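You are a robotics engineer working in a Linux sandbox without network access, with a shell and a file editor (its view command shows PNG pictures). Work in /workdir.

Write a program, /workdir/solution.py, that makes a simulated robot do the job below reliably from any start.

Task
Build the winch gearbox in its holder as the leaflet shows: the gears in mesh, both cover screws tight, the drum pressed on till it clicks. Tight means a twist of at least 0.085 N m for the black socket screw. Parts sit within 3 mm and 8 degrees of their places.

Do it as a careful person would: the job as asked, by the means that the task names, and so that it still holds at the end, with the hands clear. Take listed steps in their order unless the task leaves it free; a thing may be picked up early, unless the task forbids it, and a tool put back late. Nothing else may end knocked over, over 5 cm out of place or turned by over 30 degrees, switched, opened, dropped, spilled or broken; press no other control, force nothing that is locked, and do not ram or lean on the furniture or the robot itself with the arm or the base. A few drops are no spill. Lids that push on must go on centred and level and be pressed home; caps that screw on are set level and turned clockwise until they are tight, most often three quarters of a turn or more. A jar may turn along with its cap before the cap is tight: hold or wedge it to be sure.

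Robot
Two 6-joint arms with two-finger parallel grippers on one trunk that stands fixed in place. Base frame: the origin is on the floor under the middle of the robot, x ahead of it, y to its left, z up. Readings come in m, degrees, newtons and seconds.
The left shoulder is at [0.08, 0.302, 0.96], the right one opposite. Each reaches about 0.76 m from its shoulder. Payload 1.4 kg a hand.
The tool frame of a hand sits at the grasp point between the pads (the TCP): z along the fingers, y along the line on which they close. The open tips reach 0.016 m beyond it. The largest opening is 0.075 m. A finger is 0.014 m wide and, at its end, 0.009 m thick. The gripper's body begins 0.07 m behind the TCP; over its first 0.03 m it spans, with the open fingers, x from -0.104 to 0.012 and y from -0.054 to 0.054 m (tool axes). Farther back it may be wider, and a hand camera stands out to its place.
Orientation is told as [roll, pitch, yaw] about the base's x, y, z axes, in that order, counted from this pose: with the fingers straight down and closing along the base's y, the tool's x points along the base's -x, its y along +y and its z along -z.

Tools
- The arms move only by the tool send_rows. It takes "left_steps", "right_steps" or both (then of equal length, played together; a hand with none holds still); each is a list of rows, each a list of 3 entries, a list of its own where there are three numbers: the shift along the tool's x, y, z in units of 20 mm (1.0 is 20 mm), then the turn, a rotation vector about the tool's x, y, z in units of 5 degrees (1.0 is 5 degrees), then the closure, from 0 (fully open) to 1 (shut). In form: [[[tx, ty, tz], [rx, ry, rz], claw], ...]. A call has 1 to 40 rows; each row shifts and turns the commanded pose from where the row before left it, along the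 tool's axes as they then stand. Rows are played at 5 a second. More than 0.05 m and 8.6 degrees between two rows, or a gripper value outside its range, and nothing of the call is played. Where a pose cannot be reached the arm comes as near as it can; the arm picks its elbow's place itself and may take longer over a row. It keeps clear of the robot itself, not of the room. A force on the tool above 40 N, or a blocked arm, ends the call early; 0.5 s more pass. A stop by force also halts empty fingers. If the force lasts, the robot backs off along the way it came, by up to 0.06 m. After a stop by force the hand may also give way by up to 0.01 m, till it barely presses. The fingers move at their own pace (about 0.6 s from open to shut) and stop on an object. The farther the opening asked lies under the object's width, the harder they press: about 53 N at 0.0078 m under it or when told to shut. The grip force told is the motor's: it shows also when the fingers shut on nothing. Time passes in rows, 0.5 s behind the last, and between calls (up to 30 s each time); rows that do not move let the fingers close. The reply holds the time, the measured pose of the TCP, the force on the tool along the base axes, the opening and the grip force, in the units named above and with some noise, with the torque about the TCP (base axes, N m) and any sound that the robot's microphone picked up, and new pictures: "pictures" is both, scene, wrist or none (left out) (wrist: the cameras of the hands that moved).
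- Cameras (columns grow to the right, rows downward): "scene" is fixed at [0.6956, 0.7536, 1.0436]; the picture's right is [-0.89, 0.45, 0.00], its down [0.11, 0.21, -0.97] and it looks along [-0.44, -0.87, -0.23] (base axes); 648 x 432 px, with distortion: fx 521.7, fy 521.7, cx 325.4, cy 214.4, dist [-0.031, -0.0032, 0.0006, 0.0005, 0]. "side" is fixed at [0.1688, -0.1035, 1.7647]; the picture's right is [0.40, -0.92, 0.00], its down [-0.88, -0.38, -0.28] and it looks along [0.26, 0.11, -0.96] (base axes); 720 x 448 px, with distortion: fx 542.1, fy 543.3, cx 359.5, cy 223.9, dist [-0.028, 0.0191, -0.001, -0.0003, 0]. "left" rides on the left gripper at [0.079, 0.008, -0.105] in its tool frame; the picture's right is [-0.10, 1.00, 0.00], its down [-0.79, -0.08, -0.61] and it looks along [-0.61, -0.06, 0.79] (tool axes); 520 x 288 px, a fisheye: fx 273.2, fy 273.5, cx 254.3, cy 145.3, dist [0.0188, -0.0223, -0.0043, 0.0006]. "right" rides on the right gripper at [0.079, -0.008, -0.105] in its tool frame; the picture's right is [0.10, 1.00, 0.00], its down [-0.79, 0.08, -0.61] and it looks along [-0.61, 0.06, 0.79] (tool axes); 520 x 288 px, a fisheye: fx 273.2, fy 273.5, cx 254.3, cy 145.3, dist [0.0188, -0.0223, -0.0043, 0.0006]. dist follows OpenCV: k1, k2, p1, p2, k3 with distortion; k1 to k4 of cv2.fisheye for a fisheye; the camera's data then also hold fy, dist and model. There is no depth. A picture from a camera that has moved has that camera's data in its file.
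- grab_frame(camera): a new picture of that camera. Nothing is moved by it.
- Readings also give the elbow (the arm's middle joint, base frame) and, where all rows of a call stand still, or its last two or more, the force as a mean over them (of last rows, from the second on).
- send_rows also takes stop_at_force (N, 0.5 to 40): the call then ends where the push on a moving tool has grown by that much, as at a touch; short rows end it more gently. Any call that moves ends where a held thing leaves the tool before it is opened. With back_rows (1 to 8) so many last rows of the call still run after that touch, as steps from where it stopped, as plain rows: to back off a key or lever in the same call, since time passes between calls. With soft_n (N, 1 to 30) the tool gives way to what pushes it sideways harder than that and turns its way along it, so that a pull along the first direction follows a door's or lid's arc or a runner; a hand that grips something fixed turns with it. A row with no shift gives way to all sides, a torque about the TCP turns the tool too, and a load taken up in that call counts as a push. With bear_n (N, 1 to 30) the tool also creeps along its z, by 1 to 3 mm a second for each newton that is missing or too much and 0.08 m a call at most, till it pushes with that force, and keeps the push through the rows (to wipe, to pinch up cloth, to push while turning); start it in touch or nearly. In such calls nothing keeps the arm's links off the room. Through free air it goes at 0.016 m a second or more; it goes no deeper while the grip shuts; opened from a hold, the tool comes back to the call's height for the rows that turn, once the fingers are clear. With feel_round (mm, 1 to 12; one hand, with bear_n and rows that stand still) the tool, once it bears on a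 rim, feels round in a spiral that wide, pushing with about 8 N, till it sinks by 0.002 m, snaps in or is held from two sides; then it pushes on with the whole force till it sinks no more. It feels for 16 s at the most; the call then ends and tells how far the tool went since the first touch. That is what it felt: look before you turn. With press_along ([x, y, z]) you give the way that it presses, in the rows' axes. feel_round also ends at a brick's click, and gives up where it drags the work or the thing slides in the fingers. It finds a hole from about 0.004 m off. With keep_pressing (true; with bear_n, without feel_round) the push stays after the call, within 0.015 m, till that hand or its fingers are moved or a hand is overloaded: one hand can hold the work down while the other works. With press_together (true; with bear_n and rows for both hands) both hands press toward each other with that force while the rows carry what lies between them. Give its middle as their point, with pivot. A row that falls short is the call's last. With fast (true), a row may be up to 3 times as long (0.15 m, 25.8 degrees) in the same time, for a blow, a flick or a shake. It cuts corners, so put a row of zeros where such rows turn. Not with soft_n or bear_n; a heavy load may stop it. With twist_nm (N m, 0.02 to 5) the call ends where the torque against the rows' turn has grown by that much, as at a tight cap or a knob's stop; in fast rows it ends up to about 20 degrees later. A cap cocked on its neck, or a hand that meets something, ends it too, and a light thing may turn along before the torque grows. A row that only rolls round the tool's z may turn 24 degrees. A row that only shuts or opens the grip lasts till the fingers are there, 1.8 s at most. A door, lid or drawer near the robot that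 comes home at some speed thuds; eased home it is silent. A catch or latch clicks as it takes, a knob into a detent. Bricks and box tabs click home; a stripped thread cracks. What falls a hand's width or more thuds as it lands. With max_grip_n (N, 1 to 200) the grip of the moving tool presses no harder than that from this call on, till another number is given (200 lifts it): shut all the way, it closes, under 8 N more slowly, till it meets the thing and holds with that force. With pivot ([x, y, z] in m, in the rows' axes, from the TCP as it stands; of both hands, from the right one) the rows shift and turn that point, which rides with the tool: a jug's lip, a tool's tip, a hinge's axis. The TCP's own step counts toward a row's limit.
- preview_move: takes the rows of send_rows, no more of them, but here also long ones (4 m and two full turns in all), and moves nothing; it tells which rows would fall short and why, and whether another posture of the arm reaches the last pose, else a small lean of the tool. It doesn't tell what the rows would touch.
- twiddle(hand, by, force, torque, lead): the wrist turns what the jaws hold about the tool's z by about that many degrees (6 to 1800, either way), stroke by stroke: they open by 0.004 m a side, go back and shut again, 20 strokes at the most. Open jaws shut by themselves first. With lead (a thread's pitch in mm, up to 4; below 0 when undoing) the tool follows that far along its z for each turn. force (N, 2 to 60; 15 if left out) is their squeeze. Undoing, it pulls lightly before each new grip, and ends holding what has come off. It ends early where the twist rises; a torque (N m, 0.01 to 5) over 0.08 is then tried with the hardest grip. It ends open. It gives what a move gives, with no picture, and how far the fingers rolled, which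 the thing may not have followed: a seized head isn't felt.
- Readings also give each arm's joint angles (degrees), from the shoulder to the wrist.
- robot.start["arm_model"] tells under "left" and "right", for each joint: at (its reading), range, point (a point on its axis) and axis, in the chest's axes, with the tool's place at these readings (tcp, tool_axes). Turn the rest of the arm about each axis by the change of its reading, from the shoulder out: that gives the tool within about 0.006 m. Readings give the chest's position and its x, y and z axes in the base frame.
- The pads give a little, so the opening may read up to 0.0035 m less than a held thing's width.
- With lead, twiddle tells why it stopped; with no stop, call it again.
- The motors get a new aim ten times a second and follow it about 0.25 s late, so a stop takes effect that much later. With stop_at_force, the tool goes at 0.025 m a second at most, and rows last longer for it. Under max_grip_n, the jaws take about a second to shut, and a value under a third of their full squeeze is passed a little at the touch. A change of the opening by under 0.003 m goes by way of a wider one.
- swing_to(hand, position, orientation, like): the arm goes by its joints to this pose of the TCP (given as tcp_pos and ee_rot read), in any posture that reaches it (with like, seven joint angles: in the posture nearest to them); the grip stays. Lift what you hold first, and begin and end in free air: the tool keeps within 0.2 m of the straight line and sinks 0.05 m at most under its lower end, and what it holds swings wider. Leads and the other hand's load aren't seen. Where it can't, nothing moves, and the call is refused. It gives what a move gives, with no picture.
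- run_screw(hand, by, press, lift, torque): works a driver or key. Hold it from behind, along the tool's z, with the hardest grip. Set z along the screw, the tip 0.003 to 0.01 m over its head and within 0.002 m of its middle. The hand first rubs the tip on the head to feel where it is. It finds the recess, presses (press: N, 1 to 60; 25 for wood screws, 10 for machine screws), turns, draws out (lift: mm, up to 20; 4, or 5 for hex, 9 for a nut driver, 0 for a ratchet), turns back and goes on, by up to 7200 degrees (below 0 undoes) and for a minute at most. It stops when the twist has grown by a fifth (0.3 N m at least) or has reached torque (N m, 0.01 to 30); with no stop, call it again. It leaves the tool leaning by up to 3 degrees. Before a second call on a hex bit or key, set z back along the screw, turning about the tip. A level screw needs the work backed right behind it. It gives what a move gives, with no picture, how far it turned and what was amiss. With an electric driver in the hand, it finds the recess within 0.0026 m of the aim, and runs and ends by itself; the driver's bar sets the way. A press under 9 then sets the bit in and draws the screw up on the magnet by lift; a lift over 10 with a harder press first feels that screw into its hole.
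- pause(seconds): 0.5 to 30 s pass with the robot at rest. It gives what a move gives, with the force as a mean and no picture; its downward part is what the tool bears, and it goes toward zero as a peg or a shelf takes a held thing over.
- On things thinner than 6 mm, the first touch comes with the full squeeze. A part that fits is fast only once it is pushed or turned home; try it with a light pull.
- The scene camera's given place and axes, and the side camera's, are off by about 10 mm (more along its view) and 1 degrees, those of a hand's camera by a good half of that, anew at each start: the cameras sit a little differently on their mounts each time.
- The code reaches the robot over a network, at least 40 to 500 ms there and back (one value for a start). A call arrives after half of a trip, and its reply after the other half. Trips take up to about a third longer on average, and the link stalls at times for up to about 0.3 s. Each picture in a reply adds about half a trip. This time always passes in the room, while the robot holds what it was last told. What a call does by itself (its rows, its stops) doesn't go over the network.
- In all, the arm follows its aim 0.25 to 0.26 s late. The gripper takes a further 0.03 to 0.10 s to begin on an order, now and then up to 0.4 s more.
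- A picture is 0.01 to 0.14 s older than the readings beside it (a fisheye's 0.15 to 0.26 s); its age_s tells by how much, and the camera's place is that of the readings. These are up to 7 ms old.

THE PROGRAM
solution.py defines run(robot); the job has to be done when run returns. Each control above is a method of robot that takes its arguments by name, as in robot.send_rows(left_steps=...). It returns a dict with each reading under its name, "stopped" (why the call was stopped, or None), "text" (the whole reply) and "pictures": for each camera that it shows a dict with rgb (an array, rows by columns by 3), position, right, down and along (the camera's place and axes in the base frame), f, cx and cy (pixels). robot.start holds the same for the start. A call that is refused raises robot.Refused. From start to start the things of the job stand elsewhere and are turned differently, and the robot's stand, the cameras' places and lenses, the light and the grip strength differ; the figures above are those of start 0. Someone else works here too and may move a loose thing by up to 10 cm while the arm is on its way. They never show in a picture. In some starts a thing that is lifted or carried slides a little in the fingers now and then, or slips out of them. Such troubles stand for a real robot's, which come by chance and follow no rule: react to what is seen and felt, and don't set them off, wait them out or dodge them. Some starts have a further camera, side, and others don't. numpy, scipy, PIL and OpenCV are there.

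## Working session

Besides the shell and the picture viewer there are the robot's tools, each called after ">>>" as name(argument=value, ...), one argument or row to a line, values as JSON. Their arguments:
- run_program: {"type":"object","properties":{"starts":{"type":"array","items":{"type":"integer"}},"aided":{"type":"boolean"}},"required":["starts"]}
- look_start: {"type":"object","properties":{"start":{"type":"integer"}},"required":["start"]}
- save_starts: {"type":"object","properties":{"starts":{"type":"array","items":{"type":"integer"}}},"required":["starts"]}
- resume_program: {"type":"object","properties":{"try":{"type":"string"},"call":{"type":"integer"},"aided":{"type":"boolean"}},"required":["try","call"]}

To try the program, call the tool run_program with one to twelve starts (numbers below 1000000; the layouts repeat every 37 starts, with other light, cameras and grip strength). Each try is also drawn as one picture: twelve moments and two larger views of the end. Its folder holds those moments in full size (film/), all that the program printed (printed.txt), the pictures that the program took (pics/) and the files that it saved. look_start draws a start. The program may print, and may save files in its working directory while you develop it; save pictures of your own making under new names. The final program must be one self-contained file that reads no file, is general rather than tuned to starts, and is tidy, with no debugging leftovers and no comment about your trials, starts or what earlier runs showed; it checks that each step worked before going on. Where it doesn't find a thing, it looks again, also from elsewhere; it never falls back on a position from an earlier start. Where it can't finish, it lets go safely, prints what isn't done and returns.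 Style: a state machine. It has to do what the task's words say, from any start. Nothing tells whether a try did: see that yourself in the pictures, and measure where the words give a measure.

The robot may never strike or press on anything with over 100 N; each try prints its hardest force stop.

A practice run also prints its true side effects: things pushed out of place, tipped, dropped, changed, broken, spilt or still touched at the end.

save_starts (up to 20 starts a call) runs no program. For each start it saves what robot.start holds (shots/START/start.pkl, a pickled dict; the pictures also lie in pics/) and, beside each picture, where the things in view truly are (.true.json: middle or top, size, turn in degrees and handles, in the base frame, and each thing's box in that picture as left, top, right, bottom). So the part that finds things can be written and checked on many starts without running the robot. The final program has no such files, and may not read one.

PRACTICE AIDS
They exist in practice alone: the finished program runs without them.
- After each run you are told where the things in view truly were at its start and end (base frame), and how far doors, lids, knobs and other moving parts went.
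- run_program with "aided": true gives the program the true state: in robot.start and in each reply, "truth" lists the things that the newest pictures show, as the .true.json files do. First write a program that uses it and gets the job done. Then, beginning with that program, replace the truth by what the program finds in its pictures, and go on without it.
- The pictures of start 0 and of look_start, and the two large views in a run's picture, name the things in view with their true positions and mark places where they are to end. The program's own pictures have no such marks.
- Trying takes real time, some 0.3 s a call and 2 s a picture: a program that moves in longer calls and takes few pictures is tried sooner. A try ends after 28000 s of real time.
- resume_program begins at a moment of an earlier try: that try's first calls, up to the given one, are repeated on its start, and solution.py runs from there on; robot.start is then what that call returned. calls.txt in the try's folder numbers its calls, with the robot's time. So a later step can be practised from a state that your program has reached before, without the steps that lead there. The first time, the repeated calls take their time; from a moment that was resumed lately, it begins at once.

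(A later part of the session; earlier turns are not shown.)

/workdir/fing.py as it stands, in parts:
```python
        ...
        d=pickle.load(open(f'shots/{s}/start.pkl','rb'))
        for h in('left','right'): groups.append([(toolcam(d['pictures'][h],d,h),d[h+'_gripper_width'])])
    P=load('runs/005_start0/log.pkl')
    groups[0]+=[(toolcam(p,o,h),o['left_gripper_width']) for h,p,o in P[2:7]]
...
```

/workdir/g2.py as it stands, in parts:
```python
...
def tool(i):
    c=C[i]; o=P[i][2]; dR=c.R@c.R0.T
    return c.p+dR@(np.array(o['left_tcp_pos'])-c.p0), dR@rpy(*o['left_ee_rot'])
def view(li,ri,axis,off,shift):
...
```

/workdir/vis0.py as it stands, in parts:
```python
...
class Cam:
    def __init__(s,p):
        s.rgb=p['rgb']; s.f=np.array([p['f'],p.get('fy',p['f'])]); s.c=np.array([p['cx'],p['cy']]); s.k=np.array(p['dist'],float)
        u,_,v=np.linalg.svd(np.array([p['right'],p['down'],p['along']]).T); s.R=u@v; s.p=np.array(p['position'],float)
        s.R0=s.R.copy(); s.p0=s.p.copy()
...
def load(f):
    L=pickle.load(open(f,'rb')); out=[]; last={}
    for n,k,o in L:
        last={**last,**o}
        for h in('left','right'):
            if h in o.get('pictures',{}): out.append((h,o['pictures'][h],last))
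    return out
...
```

```bash
cd /workdir
mkdir -p src dev; cat > src/a_geom.py <<'E'
"""Builds the winch gearbox in its holder, in the order of the leaflet.

The hand cameras find their own place from the grid of the cutting mat, and
that corrects the arms' readings. Each part is found by its colour, measured
by its edges, carried on a path that is checked against a model of the table
top, put in by sight and touch, and looked at again before the next step.
Lengths are in metres, angles in degrees unless a name says otherwise.
"""
import cv2
import numpy as np
from scipy.spatial.transform import Rotation

MM = 0.001
TABLE = 0.740                       # height of the table top
GRID = 0.020                        # pitch of the lines on the mat
UP = np.array([0.0, 0.0, 1.0])
HANDS = ('left', 'right')
SIDE = {'left': 1.0, 'right': -1.0}


class Trouble(Exception):
    """A step did not go as it should; the text says what was seen or felt."""


# --------------------------------------------------------------------------
# Poses
# --------------------------------------------------------------------------

def norm(v):
    return np.linalg.norm(v, axis=-1)


def unit(v):
    return v / (norm(v)[..., None] + 1e-12)


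def turn(rotvec):
    return cv2.Rodrigues(np.asarray(rotvec, float))[0]


def rotvec(R):
    return Rotation.from_matrix(R).as_rotvec()


def angle_between(A, B):
    return np.degrees(np.arccos(np.clip((np.trace(A.T @ B) - 1) / 2, -1, 1)))


def wrap(angle, period=360.0):
    return (angle + period / 2) % period - period / 2


def spin(yaw):
    return turn(UP * np.radians(yaw))


def attitude(yaw, tilt, roll=0.0):
    """Tool axes: the fingers lean by tilt from straight down toward the heading yaw."""
    lean = turn([0, -np.radians(tilt), 0]) @ turn([np.radians(roll), 0, 0])
    return spin(yaw) @ lean @ np.diag([-1.0, 1.0, -1.0])


def at(xy, z):
    return np.array([xy[0], xy[1], z], float)


class Pose:
    """A frame: its origin p, and its axes as the columns of R."""

    def __init__(self, p, R=None):
        self.p = np.array(p, float)
        self.R = np.eye(3) if R is None else np.array(R, float)

    def __matmul__(self, other):
        if isinstance(other, Pose):
            return Pose(self.p + self.R @ other.p, self.R @ other.R)
        return np.asarray(other) @ self.R.T + self.p

    def inv(self):
        return Pose(-self.R.T @ self.p, self.R.T)

    def shifted(self, shift):
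        return Pose(self.p + shift, self.R)

    def nudged(self, step):
        """Turned about its origin by step[:3] (radians) and shifted by step[3:]."""
        return Pose(self.p + step[3:], turn(step[:3]) @ self.R)

    def minus(self, other):
        return np.r_[rotvec(self.R @ other.R.T), self.p - other.p]

    def toward(self, other, share):
        return self.nudged(other.minus(self) * share)

    @property
    def yaw(self):
        """Heading of a tool frame, told by its closing axis."""
        return np.degrees(np.arctan2(-self.R[0, 1], self.R[1, 1]))

    @property
    def tilt(self):
        return np.degrees(np.arctan2(-self.R[2, 0], -self.R[2, 2]))


E
cat > src/b_shot.py <<'E'
# --------------------------------------------------------------------------
# Pictures
# --------------------------------------------------------------------------

def sample(image, uv):
    return cv2.remap(image, uv[..., 0].astype(np.float32), uv[..., 1].astype(np.float32),
                     cv2.INTER_CUBIC, borderMode=cv2.BORDER_REPLICATE)


def disc(radius):
    return cv2.getStructuringElement(cv2.MORPH_ELLIPSE, (2 * radius + 1,) * 2)


def grown(mask, radius):
    change = cv2.dilate if radius > 0 else cv2.erode
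    return change(mask.astype(np.uint8), disc(abs(radius))) > 0


def camera_pose(picture):
    u, _, v = np.linalg.svd(np.array([picture['right'], picture['down'], picture['along']]).T)
    return Pose(picture['position'], u @ v)


class Shot:
    """A picture of a hand camera, with its fisheye lens and its place."""

    def __init__(self, picture, pose):
        self.rgb = picture['rgb'].astype(np.float32)
        self.focal = np.array([picture['f'], picture.get('fy', picture['f'])])
        self.centre = np.array([picture['cx'], picture['cy']])
        self.dist = np.array(picture['dist'], float)
        self.pose = pose
        self.tool = None
        self.located = False
        self.hidden = np.zeros(self.rgb.shape[:2], bool)

    def bend(self, theta):
        k, t = self.dist, theta * theta
        return 1 + t * (k[0] + t * (k[1] + t * (k[2] + t * k[3])))

    def project(self, points):
        local = (np.asarray(points) - self.pose.p) @ self.pose.R
        r = norm(local[..., :2]) + 1e-12
        theta = np.minimum(np.arctan2(r, local[..., 2]), 1.4)
        return local[..., :2] * (theta * self.bend(theta) / r)[..., None] * self.focal + self.centre

    def rays(self, uv):
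        """Directions in the camera's own axes."""
        m = (np.asarray(uv, float) - self.centre) / self.focal
        theta = r = norm(m) + 1e-12
        for _ in range(6):
            theta = r / self.bend(theta)
        return np.concatenate([m * (np.sin(theta) / r)[..., None], np.cos(theta)[..., None]], -1)

    def on_level(self, uv, z):
        d = self.rays(uv) @ self.pose.R.T
        return self.pose.p + d * ((z - self.pose.p[2]) / np.minimum(d[..., 2], -0.02))[..., None]

    def shows(self, uv, margin=3):
        """Which pixels lie in the picture and not behind the gripper."""
        h, w = self.hidden.shape
        u, v = np.rint(uv[..., 0]).astype(int), np.rint(uv[..., 1]).astype(int)
        inside = (u >= margin) & (u < w - margin) & (v >= margin) & (v < h - margin)
        return inside & ~self.hidden[np.clip(v, 0, h - 1), np.clip(u, 0, w - 1)]

    def paint(self, solids):
        """Mask of convex solids, each given by points on it."""
        mask = np.zeros(self.hidden.shape, np.uint8)
        for points in solids:
            hull = cv2.convexHull(np.rint(self.project(points) * 8).astype(np.int32))
            cv2.fillConvexPoly(mask, hull, 1, shift=3)
        return mask > 0

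    def across(self, points, tangents):
        """Pixels of points on edges, and the directions across those edges."""
        uv = self.project(points)
        along = unit(self.project(points + tangents * 1e-4) - uv)
        return uv, np.c_[along[:, 1], -along[:, 0]]

    def edges(self, uv, normals, reach, image=None, sign=0):
        """Offset along each normal to the clearest edge within reach, and its contrast."""
        image = self.rgb if image is None else image
        t = np.arange(-reach - 1, reach + 1.01, 0.5)
        line = uv[:, None] + normals[:, None] * t[None, :, None]
        aside = np.c_[-normals[:, 1], normals[:, 0]][:, None]
        strip = sum(sample(image, line + aside * a) for a in (-0.8, 0, 0.8)) / 3
        step = (strip[:, 2:] - strip[:, :-2]).reshape(len(uv), len(t) - 2, -1)
        size = norm(step) * (step.sum(2) * np.reshape(sign, (-1, 1)) >= 0)
        i = np.argmax(size[:, 1:-1] * np.exp(-(t[2:-2] / reach) ** 2 / 2), 1) + 1
        a, b, c = (size[np.arange(len(i)), i + k] for k in (-1, 0, 1))
        peak = np.clip((a - c) / np.minimum(a - 2 * b + c, -1e-6), -1, 1) / 4
        return t[1:-1][i] + peak, b * (b >= a) * (b >= c)


def mat_mask(rgb):
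    r, g, b = cv2.split(cv2.GaussianBlur(rgb, (0, 0), 1.0) + 2)
    return (g > 1.15 * r) & (g > 0.93 * b) & (g > 30) & (b > 0.55 * g)


def grid_points(shot):
    """Pixels on the mat's lines, and the directions across those lines."""
    on_mat = grown(mat_mask(shot.rgb) & ~shot.hidden, -3)
    on_mat[:3] = on_mat[-3:] = on_mat[:, :3] = on_mat[:, -3:] = False
    light = cv2.GaussianBlur(np.log(shot.rgb @ np.float32([0.4, 0.4, 0.2]) + 8), (0, 0), 1.1)
    gx, gy, xx, yy, xy = (cv2.Sobel(light, cv2.CV_32F, a, b) / (8 if a + b == 1 else 4)
                          for a, b in ((1, 0), (0, 1), (2, 0), (0, 2), (1, 1)))
    half = np.hypot((xx - yy) / 2, xy)
    sharp, flat = (xx + yy) / 2 - half, (xx + yy) / 2 + half
    angle = np.arctan2(-2 * xy, yy - xx) / 2
    t = -(gx * np.cos(angle) + gy * np.sin(angle)) / np.minimum(sharp, -1e-6)
    du, dv = t * np.cos(angle), t * np.sin(angle)
    ridge = on_mat & (sharp < -0.006) & (abs(du) < 0.55) & (abs(dv) < 0.55) & (abs(flat) < -0.6 * sharp)
    weight = np.where(on_mat & (sharp < 0), sharp * sharp, 0)
    c, s = (cv2.GaussianBlur(weight * f(2 * angle), (0, 0), 1.8)[ridge] for f in (np.cos, np.sin))
    v, u = np.nonzero(ridge)
    angle = np.arctan2(s, c) / 2
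    return np.c_[u + du[ridge], v + dv[ridge]], np.c_[np.cos(angle), np.sin(angle)]


def locate_on_grid(shot, sigma):
    """The camera's pose that puts the mat's lines on multiples of GRID, and its covariance.

    sigma is how far off shot.pose may be (three radians, three metres). The fit starts on a
    patch and grows from there. None if the lines do not agree on a pose.
    """
    uv, normals = grid_points(shot)
    prior = shot.pose
    spots = shot.on_level(uv, TABLE)
    run = unit(shot.on_level(uv + normals[:, ::-1] * [-1, 1], TABLE) - spots)
    keep = (norm(spots - prior.p) < 0.4) & (unit(spots - prior.p)[:, 2] < -0.3) & (abs(run).max(1) > 0.93)
    if keep.sum() < 120:
        return None
    uv, normals, spots, run = uv[keep], normals[keep], spots[keep], run[keep]
    rays, axis = shot.rays(uv), (abs(run[:, 0]) > abs(run[:, 1])).astype(int)
    rows = np.arange(len(uv))
    pixel = abs((shot.on_level(uv + normals, TABLE) - spots)[rows, axis]) + 1e-5
    stiffness = np.diag(1 / np.square(sigma))

    seeds = spots[::max(1, len(spots) // 60)]
    patches = norm(spots[None] - seeds[:, None]) < 0.035
    waves = np.array([(patches & (axis == k)) @ np.exp(2j * np.pi * spots[:, k] / GRID) for k in (0, 1)])
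    merit = abs(waves).min(0)
    best = None
    for _ in range(5):
        seed = np.argmax(merit)
        merit[norm(seeds - seeds[seed]) < 0.04] *= 0.3
        pose = prior.shifted(at(-np.angle(waves[:, seed]) * GRID / 2 / np.pi, 0))
        away = norm(spots - seeds[seed])
        for radius in (35, 35, 45, 55, 70, 85, 100, 130, 170, 220, 500, 999, 999, 999, 999):
            d = rays @ pose.R.T
            arm = d * ((TABLE - pose.p[2]) / d[:, 2])[:, None]
            miss = wrap((pose.p + arm)[rows, axis], GRID) / pixel
            slope = np.eye(3)[axis] - np.outer(d[rows, axis] / d[:, 2], UP)
            J = np.c_[np.cross(arm, slope), slope] / pixel[:, None]
            scale = 0.7 if radius == 999 else np.maximum(2 * MM / pixel, 0.7)
            weight = (away < radius * MM) / (1 + (miss / scale) ** 2) ** 2
            H = (J.T * weight) @ J + stiffness
            pose = pose.nudged(-np.linalg.solve(H, J.T @ (weight * miss) + stiffness @ pose.minus(prior)))
        share = np.mean(abs(miss) < 0.7)
        if best is None or share > best[0]:
            best = share, pose, np.linalg.inv(H)
        if share > 0.8:
            break
    share, pose, covariance = best
    if share < 0.6:
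        return None
    return pose.shifted(at(-np.round((pose.p - prior.p) / GRID) * GRID, 0)), covariance


# --------------------------------------------------------------------------
# The gripper's shape, in the tool frame
# --------------------------------------------------------------------------

OPENING = 0.075
TIP = 12.5 * MM                     # how far the fingertips reach beyond the TCP
BACK = 7 * MM                       # the fingers' face toward the camera
FINGER_Z = np.array([12.5, 4.5, -3.5, -11.5, -19.5, -33.5, -48.5, -59, -72]) * MM
FINGER_THICK = np.array([2.06, 3.47, 4.92, 6.23, 9.05, 15.0, 21.2, 26, 27]) * MM
FINGER_FRONT = np.array([[7, -0.7, 12.5], [-3.5, -0.66, 12.5], [-13.85, -0.48, 2.5], [-22.5, -0.12, -7.5],
                         [-31.4, 0.54, -17.5], [-40.8, 1.2, -27.5], [-68, 2, -47], [-104, 3, -57],
                         [-104, 3, -72]]) * MM


def finger_outline(width):
    """Points and tangents on the outline of both open fingers, as their camera sees it."""
    def outer(z):
        return np.c_[np.full(len(z), BACK), np.interp(-z, -FINGER_Z, FINGER_THICK), z]

    def front(s):
        return np.array([np.interp(s, range(len(FINGER_FRONT)), c) for c in FINGER_FRONT.T]).T

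    z, s = np.linspace(11, -48, 30) * MM, np.linspace(0.2, 5, 25)
    points = np.r_[outer(z), front(s), [[BACK, 0.7 * MM, TIP]] * 3] + [0, width / 2, 0]
    tangents = unit(np.r_[outer(z - MM) - outer(z + MM), front(s - 0.05) - front(s + 0.05), [[0, 1, 0]] * 3])
    return np.r_[points, points * [1, -1, 1]], np.r_[tangents, -tangents * [1, -1, 1]]


def finger_sections(width):
    """The four corners of each finger at each height of FINGER_Z."""
    front = np.interp(-FINGER_Z, -FINGER_FRONT[1:, 2], FINGER_FRONT[1:, 0])
    one = np.array([[[x, width / 2 + y, z] for x in (BACK, f) for y in (-0.6 * MM, t)]
                    for z, t, f in zip(FINGER_Z, FINGER_THICK, front)])
    return one, one * [1, -1, 1]


def gripper_mask(shot, tool, width):
    solids = [tool @ finger[k:k + 2].reshape(-1, 3)
              for finger in finger_sections(width) for k in range(len(FINGER_Z) - 1)]
    solids += [tool @ np.array([[x, y + dy, z] for x in (0.012, -0.104) for dy in (0, 0.02)
                                for z in (-0.064, -0.09)]) for y in np.arange(-0.07, 0.06, 0.02)]
    return grown(shot.paint(solids), 2)


def camera_on_tool(pictures, nominal, width):
    """Where the camera truly sits on the tool, from the fingers' outline in its pictures."""
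    points, tangents = finger_outline(width)
    shots = [Shot(picture, nominal) for picture in pictures]
    view = shots[0]
    light = np.mean([cv2.GaussianBlur(np.log(s.rgb.max(2) + 10), (0, 0), 2) for s in shots], 0)

    def contrast(shift):
        view.pose = nominal.shifted(shift)
        uv, normals = view.across(points, tangents)
        outside, inside = sample(light, np.stack([uv + 3 * normals, uv - 3 * normals]))
        return np.clip(outside - inside, -0.4, 0.4).sum()

    steps = np.arange(-12, 13) * 2 * MM
    shifts = np.stack(np.meshgrid(steps, steps[4:-4], steps), -1).reshape(-1, 3)
    pose = nominal.shifted(max(shifts[norm(shifts) < 0.028], key=contrast))
    stiffness = np.diag(1 / np.square([0.007] * 3 + [0.008] * 3))
    for reach in (6, 4, 3, 2, 2, 2):
        view.pose = pose
        uv, normals = view.across(points, tangents)
        J = np.zeros((len(uv), 6))
        for k in range(6):
            view.pose = pose.nudged(np.eye(6)[k] * 1e-5)
            J[:, k] = ((view.project(points) - uv) * normals).sum(1) / 1e-5
        H, g = stiffness.copy(), -stiffness @ pose.minus(nominal)
        for shot in shots:
            offset, strength = shot.edges(uv, normals, reach, sign=1)
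            weight = np.clip(strength / 20, 0, 1) ** 2 / (1 + (offset * 4 / reach) ** 2) * 8 / len(shots)
            H += (J.T * weight) @ J
            g += J.T @ (weight * offset)
        pose = pose.nudged(np.linalg.solve(H, g))
    return pose


E
cat > src/c_arm.py <<'E'
# --------------------------------------------------------------------------
# The arms
# --------------------------------------------------------------------------

UPPER_ARM, FOREARM, WRIST_LINK = 0.264, 0.2522, 0.074
WRIST_IN_TOOL = np.array([-0.044, 0.0, -0.1663])
ELBOW_CRANK = 13.76


def arm_base(hand):
    return np.array([0.06, 0.3 * SIDE[hand], 0.96])


def posture(hand, pose):
    """Points on the six joint axes, those axes, and how far the pose is within reach.

    The last is a length: the least of what is left of the arm's stretch and of the joints'
    ranges, with a degree counted as two millimetres.
    """
    base, wrist, fingers = arm_base(hand), pose @ WRIST_IN_TOOL, pose.R[:, 2]
    out = unit(at(wrist - base, 0))
    pitch = np.array([-out[1], out[0], 0.0])
    link = unit(fingers - pitch * (fingers @ pitch))
    shoulder, knuckle = base + 0.02 * out, wrist - WRIST_LINK * link
    span = norm(knuckle - shoulder)
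    reach = min(span, UPPER_ARM + FOREARM - 1e-5)
    upper = (np.arctan2((knuckle - shoulder) @ out, knuckle[2] - shoulder[2])
             - np.arccos(min(1, (UPPER_ARM ** 2 + reach ** 2 - FOREARM ** 2) / (2 * UPPER_ARM * reach))))
    bend = np.arccos((reach ** 2 - UPPER_ARM ** 2 - FOREARM ** 2) / (2 * UPPER_ARM * FOREARM))
    elbow = shoulder + UPPER_ARM * (np.sin(upper) * out + np.cos(upper) * UP)
    swivel = np.cross(pitch, link)
    elbow_angle = np.degrees(bend) + ELBOW_CRANK
    wrist_angle = wrap(np.degrees(np.arctan2(link @ out, link[2]) - upper) - elbow_angle)
    roll_angle = np.degrees(np.arccos(np.clip(swivel @ pose.R[:, 0], -1, 1)))
    spare = min(UPPER_ARM + FOREARM - span,
                2 * MM * min(170 - elbow_angle, 88 - abs(wrist_angle), 118 - roll_angle))
    return (np.array([base, shoulder, elbow, knuckle, wrist, wrist]),
            np.array([UP, pitch, pitch, pitch, swivel, fingers]), spare)


class Correction:
    """Maps the pose that an arm reads to its true pose over the mat; learnt from pictures.

    Its terms are six joint offsets, the sag of four joints under their load, and a small
    turn and shift of the tool and a shift of the base.
    """
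    MEAN = np.r_[np.zeros(6), np.radians([0.02, 0.15, 0.5, 0.4]), np.zeros(9)]
    SIGMA = np.r_[np.radians([0.5, 0.5, 0.8, 1.6, 1.5, 1.5, 0.03, 0.12, 0.2, 0.3, 0.35, 0.35, 0.35]),
                  np.array([1.5, 1.5, 1.5, 20, 20, 2]) * MM]
    SCATTER = np.diag(np.square(np.r_[np.radians([0.18] * 3), [0.7 * MM] * 3]))

    def __init__(self, hand):
        self.hand = hand
        self.terms = self.MEAN.copy()
        self.covariance = np.diag(self.SIGMA ** 2)
        self.count = 0
        self.latest = None

    def model(self, read):
        """The true pose by the terms alone, and how it changes with them."""
        points, axes, _ = posture(self.hand, read)
        masses = ((1.0, (points[1] + points[2]) / 2), (1.0, (points[2] + points[3]) / 2),
                  (0.45, 0.3 * points[3] + 0.7 * points[4]), (0.4, points[4]),
                  (0.7, read @ np.array([-0.04, 0, -0.1])))
        loads = np.array([sum(axes[j] @ np.cross(c - points[j], -9.81 * m * UP) for m, c in masses[j - 1:])
                          for j in range(1, 5)])
        angles = self.terms[:6] + np.r_[0, self.terms[6:10] * loads, 0]
        pose = read @ Pose(self.terms[13:16], turn(self.terms[10:13]))
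        for point, axis, angle in zip(points[::-1], axes[::-1], angles[::-1]):
            R = turn(axis * angle)
            pose = Pose(point - R @ point, R) @ pose
        joints = np.r_[axes.T, np.cross(axes, pose.p - points).T]
        tool = np.kron(np.eye(2), pose.R)
        return pose.shifted(self.terms[16:]), np.c_[joints, joints[:, 1:5] * loads, tool, np.eye(6)[:, 3:]]

    def true(self, read):
        pose = self.model(read)[0]
        if self.latest is None:
            return pose
        where, rest = self.latest
        away = norm(read.p - where.p) + angle_between(read.R, where.R) * 2 * MM
        return pose.nudged(rest * np.exp(-(away / 0.06) ** 2))

    def read(self, true):
        """The reading at which the tool truly has this pose."""
        pose = true
        for _ in range(4):
            pose = pose.nudged(true.minus(self.true(pose)))
        return pose

    def doubt(self, read):
        J = self.model(read)[1]
        return J @ self.covariance @ J.T + self.SCATTER

    def learn(self, read, seen, covariance):
        pose, J = self.model(read)
        spread = J @ self.covariance @ J.T + self.SCATTER + covariance
        miss = seen.minus(pose)
        surprise = miss @ np.linalg.solve(spread, miss)
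        gain = self.covariance @ J.T @ np.linalg.inv(spread * max(1, surprise / 15))
        self.terms = self.terms + gain @ miss
        self.covariance = self.covariance - gain @ J @ self.covariance
        self.count += 1
        self.latest = read, seen.minus(self.model(read)[0])


class Arm:
    """One arm with its gripper and camera. All poses given to it and by it are true poses."""

    def __init__(self, robot, hand):
        self.robot, self.hand = robot, hand
        self.correction = Correction(hand)
        self.reply = robot.start
        self.aim = self.reading()
        self.claw = 0.0
        picture = robot.start['pictures'][hand]
        self.nominal = self.reading().inv() @ camera_pose(picture)
        self.nominal.p = np.array([0.079, 0.008 * SIDE[hand], -0.105])
        self.mount = None

    def value(self, name):
        return self.reply[f'{self.hand}_{name}']

    def reading(self):
        roll, pitch, yaw = self.value('ee_rot')
        return Pose(self.value('tcp_pos'), attitude(yaw, -pitch, roll))

    @property
    def pose(self):
        return self.correction.true(self.reading())

    @property
    def width(self):
        return self.value('gripper_width')

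    @property
    def force(self):
        return np.array(self.reply.get(f'{self.hand}_mean force', self.value('wrist_force')))

    def spare(self, pose):
        return posture(self.hand, self.correction.read(pose))[2]

    def rows(self, start, goal, step, swing=8.0):
        """Rows that lead straight from one commanded pose to another."""
        local = start.inv() @ goal
        twist = rotvec(local.R)
        count = int(np.ceil(max(norm(local.p) / step, np.degrees(norm(twist)) / swing, 1e-6)))
        return [[(turn(-twist * k / count) @ local.p / count / 0.02).tolist(),
                 (np.degrees(twist) / count / 5).tolist(), self.claw] for k in range(count)]

    def still(self, count):
        return [[[0, 0, 0], [0, 0, 0], self.claw]] * count

    def send(self, rows, aim=None, **options):
        """Plays rows. aim is where they leave the command, if they all run as told."""
        for k in range(0, len(rows), 40):
            self.reply = self.robot.send_rows(**{f'{self.hand}_steps': rows[k:k + 40]}, **options)
            if self.reply['stopped']:
                break
        now = self.reading()
        lost = aim is None or self.reply['stopped'] or 'out of reach' in self.reply['text']
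        if lost:
            self.aim = now
        else:
            self.aim = aim.toward(now, 0.2 if norm(aim.p - now.p) < 4 * MM else 0.8)
        return self.reply

    def move(self, *poses, step=0.03, settle=0, **options):
        """Goes through the poses on straight lines."""
        rows, aim = [], self.aim
        for pose in poses:
            goal = self.correction.read(pose)
            rows += self.rows(aim, goal, step)
            aim = goal
        return self.send(rows + self.still(settle), aim, **options)

    def trim(self, pose, within=0.5 * MM, tries=3):
        """Takes out what the joints' friction has left of the way to the pose."""
        goal = self.correction.read(pose)
        for _ in range(tries):
            miss = goal.minus(self.reading())
            if norm(miss[3:]) < within and norm(miss[:3]) < np.radians(0.7):
                break
            aim = self.aim.nudged(miss * np.r_[[0.5] * 3, [0.8] * 3])
            self.send(self.rows(self.aim, aim, 0.01), aim)
            self.aim = aim

    def set_opening(self, width, **options):
        self.claw = float(np.clip(1 - width / OPENING, 0, 1))
        return self.send(self.still(2), self.aim, **options)

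    def snap(self):
        return self.robot.grab_frame(camera=self.hand)['pictures'][self.hand]

    def look(self, picture=None):
        """A picture with the camera's true pose. What it tells is learnt by the correction."""
        picture = picture or self.snap()
        read = camera_pose(picture) @ self.nominal.inv()
        tool = self.correction.true(read)
        shot = Shot(picture, tool @ self.mount)
        shot.hidden = gripper_mask(shot, tool, self.width)
        lever = np.eye(6)
        lever[3:, :3] = np.cross(np.eye(3), shot.pose.p - tool.p).T
        doubt = lever @ self.correction.doubt(read) @ lever.T
        found = locate_on_grid(shot, 2.5 * np.sqrt(np.diag(doubt)))
        if found:
            shot.pose, covariance = found
            shot.located = True
            back = np.linalg.inv(lever)
            self.correction.learn(read, shot.pose @ self.mount.inv(), back @ covariance @ back.T)
        shot.tool = shot.pose @ self.mount.inv()
        return shot


E
cat > dev/lib.py <<'E'
import glob,pickle,sys
_src=''.join(open(f).read() for f in sorted(glob.glob('/workdir/src/*.py')))
exec(compile(_src,'src','exec'))
np.set_printoptions(precision=4,suppress=True,linewidth=200)
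def sv(f,im): cv2.imwrite(f,np.clip(im,0,255).astype(np.uint8)[...,::-1] if im.ndim==3 else im)
class Fake: pass
def replay(*fs):
    """shots of experiment logs"""
    arms=None; out=[]
    for f in fs:
        L=pickle.load(open(f,'rb'))
        if arms is None:
            r=Fake(); r.start=L[0][2]; arms={h:Arm(r,h) for h in HANDS}
            for h in HANDS:
                pics=[];w=.075
                for n,k,o in L:
                    w=o.get(h+'_gripper_width',w)
                    if h in o.get('pictures',{}) and w>.074: pics.append(o['pictures'][h])
                arms[h].mount=camera_on_tool(pics[:4],arms[h].nominal,.0751)
        for i,(n,k,o) in enumerate(L):
            for h in HANDS:
                if h+'_tcp_pos' in o: arms[h].reply=o
                if h in o.get('pictures',{}):
                    a=arms[h]; pr=a.correction.true(camera_pose(o['pictures'][h])@a.nominal.inv())
                    s=a.look(o['pictures'][h]); s.hand=h; s.err=s.tool.minus(pr); s.name=f'{f[5:8]}:{i}'; out.append(s)
    return arms,out
def overlay(s,pts=(),zoom=2,box=None,gain=1.0):
    im=np.clip((s.rgb/255)**(0.75)*255*gain,0,255)
    if box is None: box=(0,0,520,288)
    x0,y0,x1,y1=[int(v) for v in box]
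    im=cv2.warpAffine(im,np.array([[zoom,0,-x0*zoom],[0,zoom,-y0*zoom]],float),(int((x1-x0)*zoom),int((y1-y0)*zoom)),flags=cv2.INTER_CUBIC)
    im=np.ascontiguousarray(np.clip(im,0,255).astype(np.uint8))
    for P,col in pts:
        P=np.asarray(P); uv=s.project(P) if P.shape[-1]==3 else P
        for q in (uv.reshape(-1,2)-[x0,y0])*zoom: cv2.circle(im,(int(round(q[0])),int(round(q[1]))),1,col,-1)
    return im
def tile(ims,cols):
    h=max(i.shape[0] for i in ims);w=max(i.shape[1] for i in ims)
    ims=[np.pad(i,((0,h-i.shape[0]),(0,w-i.shape[1]),(0,0))) for i in ims]; ims+=[ims[0]*0]*(-len(ims)%cols)
    return np.vstack([np.hstack(ims[i:i+cols]) for i in range(0,len(ims),cols)])
E
cat > t1.py <<'E'
from dev.lib import *
import time
for fs in (['runs/004_start2/log.pkl'],['runs/005_start0/log.pkl','runs/003_start0/log.pkl']):
    t=time.time(); arms,S=replay(*fs); print(time.time()-t)
    for h in HANDS: print(arms[h].mount.minus(arms[h].nominal)*([57.3]*3+[1e3]*3), '\n',np.round(arms[h].correction.terms*([57.3]*13+[1e3]*6),1))
    for i,s in enumerate(S): print(i,s.name,s.hand[0],int(s.located),np.round(s.err*([57.3]*3+[1e3]*3),1),end=' | ' if i%2==0 else '\n')
ims=[]
for s in S[:1]+S[3:4]+S[6:9]+S[-5:-4]:
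    s2=Shot.__new__(Shot); s2.__dict__=dict(s.__dict__); s2.rgb=s.rgb+s.hidden[...,None]*np.float32([50,0,0]); ims.append(overlay(s2,zoom=1.2))
sv('v/a.png',tile(ims,3))
E
python3 t1.py
```

```text
8.959821939468384
[-0.8118 -0.0034  0.0069  1.5514  0.4111 -5.8639] 
 [ 0.2 -0.1 -0.1  2.5 -0.1 -1.1  0.   0.2  0.7  0.4 -0.1  0.1 -0.2  0.4 -0.1 -0.4  4.3 -6.8 -1. ]
[ -0.0177  -0.5223   0.0366 -14.6229   5.0357   7.5801] 
 [-0.6  0.2 -0.7  0.9 -1.6 -2.5  0.   0.2  0.7  0.5  0.2 -0.1 -0.2  0.1  0.3 -0.6 -4.3 10.2 -1. ]
0 004:0 l 1 [ 0.4  2.5  1.5 -5.3 -5.4  2.5] | 1 004:0 r 1 [ 0.7  1.3  2.1 -6.1  9.2  2.5]
2 004:2 r 1 [ 0.1 -0.  -0.1 -1.  -0.5  0.8] | 3 004:3 r 1 [ 0.2 -0.4 -0.2  1.7 -1.8 -0.2]
4 004:4 r 1 [-0.4  0.2  0.4  0.2  0.2 -1.1] | 5 004:5 r 1 [ 0.1 -0.3  0.   0.4 -1.5  1.8]
6 004:6 r 1 [-0.1 -0.  -0.   0.1 -1.5  1.6] | 7 004:7 r 1 [-0.3  0.1  0.1  0.3 -0.7 -1.3]
8 004:8 r 1 [ 0.2 -0.2 -0.2  0.5  0.6  0. ] | 9 004:9 r 1 [-0.   0.  -0.1  0.  -0.5  0.4]
10 004:10 r 1 [-0.4  0.1  0.1 -0.9  0.1 -1.7] | 11 004:11 r 1 [ 0.2 -0.3  0.   0.9  0.1  0.5]
12 004:12 r 1 [ 0.3  0.3 -0.2 -1.1  0.4  1. ] | 13 004:13 r 1 [-0.3  0.  -0.2 -0.7  0.2 -0.6]
14 004:14 r 1 [ 0.  -0.1 -0.1  0.3  0.2  0.1] | 15 004:15 r 1 [-0.3  0.1  0.  -1.4 -0.5 -0.7]
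16 004:16 r 1 [ 0.  -0.1  0.5 -0.7  1.7 -0.3] | 17 004:17 r 1 [-0.2 -0.2 -0.   1.3 -0.  -0.3]
18 004:18 r 1 [ 0.1 -0.2 -0.2  0.3  0.1 -0. ] | 19 004:20 l 1 [ 0.1 -0.1  0.  -0.1  0.5 -0.3]
20 004:21 l 1 [ 0.7 -0.3 -0.   0.   1.2 -2.2] | 21 004:22 l 1 [ 0.1 -0.1  0.1 -0.1  1.1  2. ]
22 004:23 l 1 [ 0.3 -0.1 -0.1 -0.9 -0.9 -1. ] | 23 004:24 l 1 [ 0.1 -0.1  0.1  0.6  0.7  1.4]
24 004:25 l 1 [ 0.4 -0.2  0.3  1.   1.7 -1.5] | 25 004:26 l 1 [ 0.3 -0.1 -0.1  0.9 -1.  -2.8]
26 004:27 l 1 [ 0.1 -0.   0.   0.6  0.6  0.2] | 27 004:28 l 1 [-0.2 -0.1 -0.  -0.  -0.1 -0.2]
28 004:29 l 1 [ 0.  -0.2 -0.1  0.4 -0.9  1.1] | 29 004:30 l 1 [-0.2 -0.1 -0.   0.5  0.5  1.6]
30 004:31 l 1 [-0.1 -0.   0.  -0.5  0.5 -1.2] | 31 004:32 l 1 [-0.  -0.3  0.1  0.6  0.2  0.3]
32 004:33 l 1 [-0.  -0.1 -0.  -0.3 -0.   1.3] | 33 004:34 l 1 [ 0.1 -0.   0.2  0.  -0.4 -0.9]
34 004:35 l 1 [-0.   0.1  0.  -0.5  0.4  0.1] | 35 004:36 l 1 [ 0.1  0.2 -0.1 -1.6  0.6 -0.5]
9.719246864318848
[-0.5956  0.5373  0.0941 -2.6291  0.2084  2.7618] 
 [-0.4  0.  -0.1  2.3 -1.2 -1.5 -0.   0.   0.6  0.5  0.2 -0.8 -0.1 -3.9  0.5  0.2 -4.2  9.7 -2.5]
[-0.4141  0.0412  0.4663 -3.3127 -2.406   0.1783] 
 [  0.4  -0.2  -0.1  -0.7   2.4   0.8   0.    0.1   0.4   0.5   0.    0.1   0.1   0.8   0.4  -0.4 -10.3  -7.7   0.3]
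0 005:0 l 1 [ 0.6  0.6  1.2 -7.1  9.5  2.5] | 1 005:0 r 0 [-0.  0. -0.  0.  0.  0.]
2 005:3 l 1 [ 1.  -0.3 -0.   0.8  3.5 -1.9] | 3 005:4 l 1 [-0.  -0.   0.   0.1  0.2  0.1]
4 005:5 l 1 [ 0.1 -0.   0.   0.1  0.1 -0.1] | 5 005:6 l 1 [ 0.  -0.  -0.1 -0.4 -0.4 -0.1]
6 005:7 l 1 [ 0.  -0.   0.   0.1  0.1  0. ] | 7 005:8 r 1 [-0.4 -2.4 -1.1 -4.3 -6.5  3.3]
8 005:10 r 1 [ 0.   0.  -0.  -0.  -0.  -0.1] | 9 005:12 r 1 [-0.  -0.  -0.   0.   0.1 -0. ]
10 005:14 r 1 [-0.1 -0.   0.   0.   0.   0.1] | 11 005:16 r 1 [ 0.  0. -0. -0.  0. -0.]
12 005:20 l 1 [ 0.1 -0.1 -0.1  0.4 -1.3  1.6] | 13 005:23 l 1 [ 0.1 -0.  -0.1 -0.  -1.1  1.4]
14 005:25 l 1 [-0.1  0.   0.1 -0.3  0.   1.4] | 15 005:28 l 1 [-0.1  0.1  0.2 -0.3  0.6  0.5]
16 005:31 l 1 [-0.1 -0.  -0.1 -0.2 -0.3 -0.1] | 17 005:32 l 1 [ 0.2 -0.2  0.1  0.5 -0.2 -0.7]
18 005:35 r 1 [ 0.4 -0.  -0.1  1.5  1.1  0.1] | 19 005:38 r 1 [ 0.  -0.2  0.1 -0.8  1.8  0.2]
20 005:40 r 1 [ 0.1  0.1 -0.1 -1.1 -0.4  0.4] | 21 005:41 r 1 [-0.1  0.   0.  -0.9  0.7 -0.9]
22 005:43 r 1 [ 0.1 -0.1 -0.   0.9 -0.5  0.2] | 23 003:0 l 1 [-0.3 -0.1  0.  -0.2 -0.5  0.6]
24 003:0 r 1 [ 0.3 -0.1 -0.1  1.5  1.9  0.9] | 25 003:1 l 1 [-0.4  0.5 -0.2 -3.4  0.5  0.3]
26 003:3 l 1 [ -0.3   0.2  -0.2  -6.2   4.  -22.7] | 27 003:5 l 0 [-0.  0.  0.  0.  0. -0.]
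28 003:7 l 1 [ 0.6  1.  -0.   4.9 -0.1 -8.2] | 29 003:9 l 1 [-0.4  0.3 -0.1 -6.4 -0.5  2.9]
30 003:11 l 1 [-0.3 -0.8  0.1  3.5 -0.3  4.7] | 31 003:13 l 1 [-0.1 -0.5  0.2  2.4  0.4  2.3]
32 003:14 l 1 [-0.2 -0.1  0.   2.3 -2.4 -1.3] | 33 003:15 l 1 [ 0.2  0.  -0.   2.   1.4 -1.5]
34 003:16 l 1 [ 0.1  0.  -0.2 -1.1 -1.6  1.9] | 35 003:17 l 1 [-0.2 -0.3 -0.1 -1.1  0.4 -1.1]
36 003:18 l 1 [ 0.2  0.3  0.3  1.1  0.7 -1.7] | 37 003:20 l 1 [-0.  -0.   0.  -0.   0.   0.1]
```

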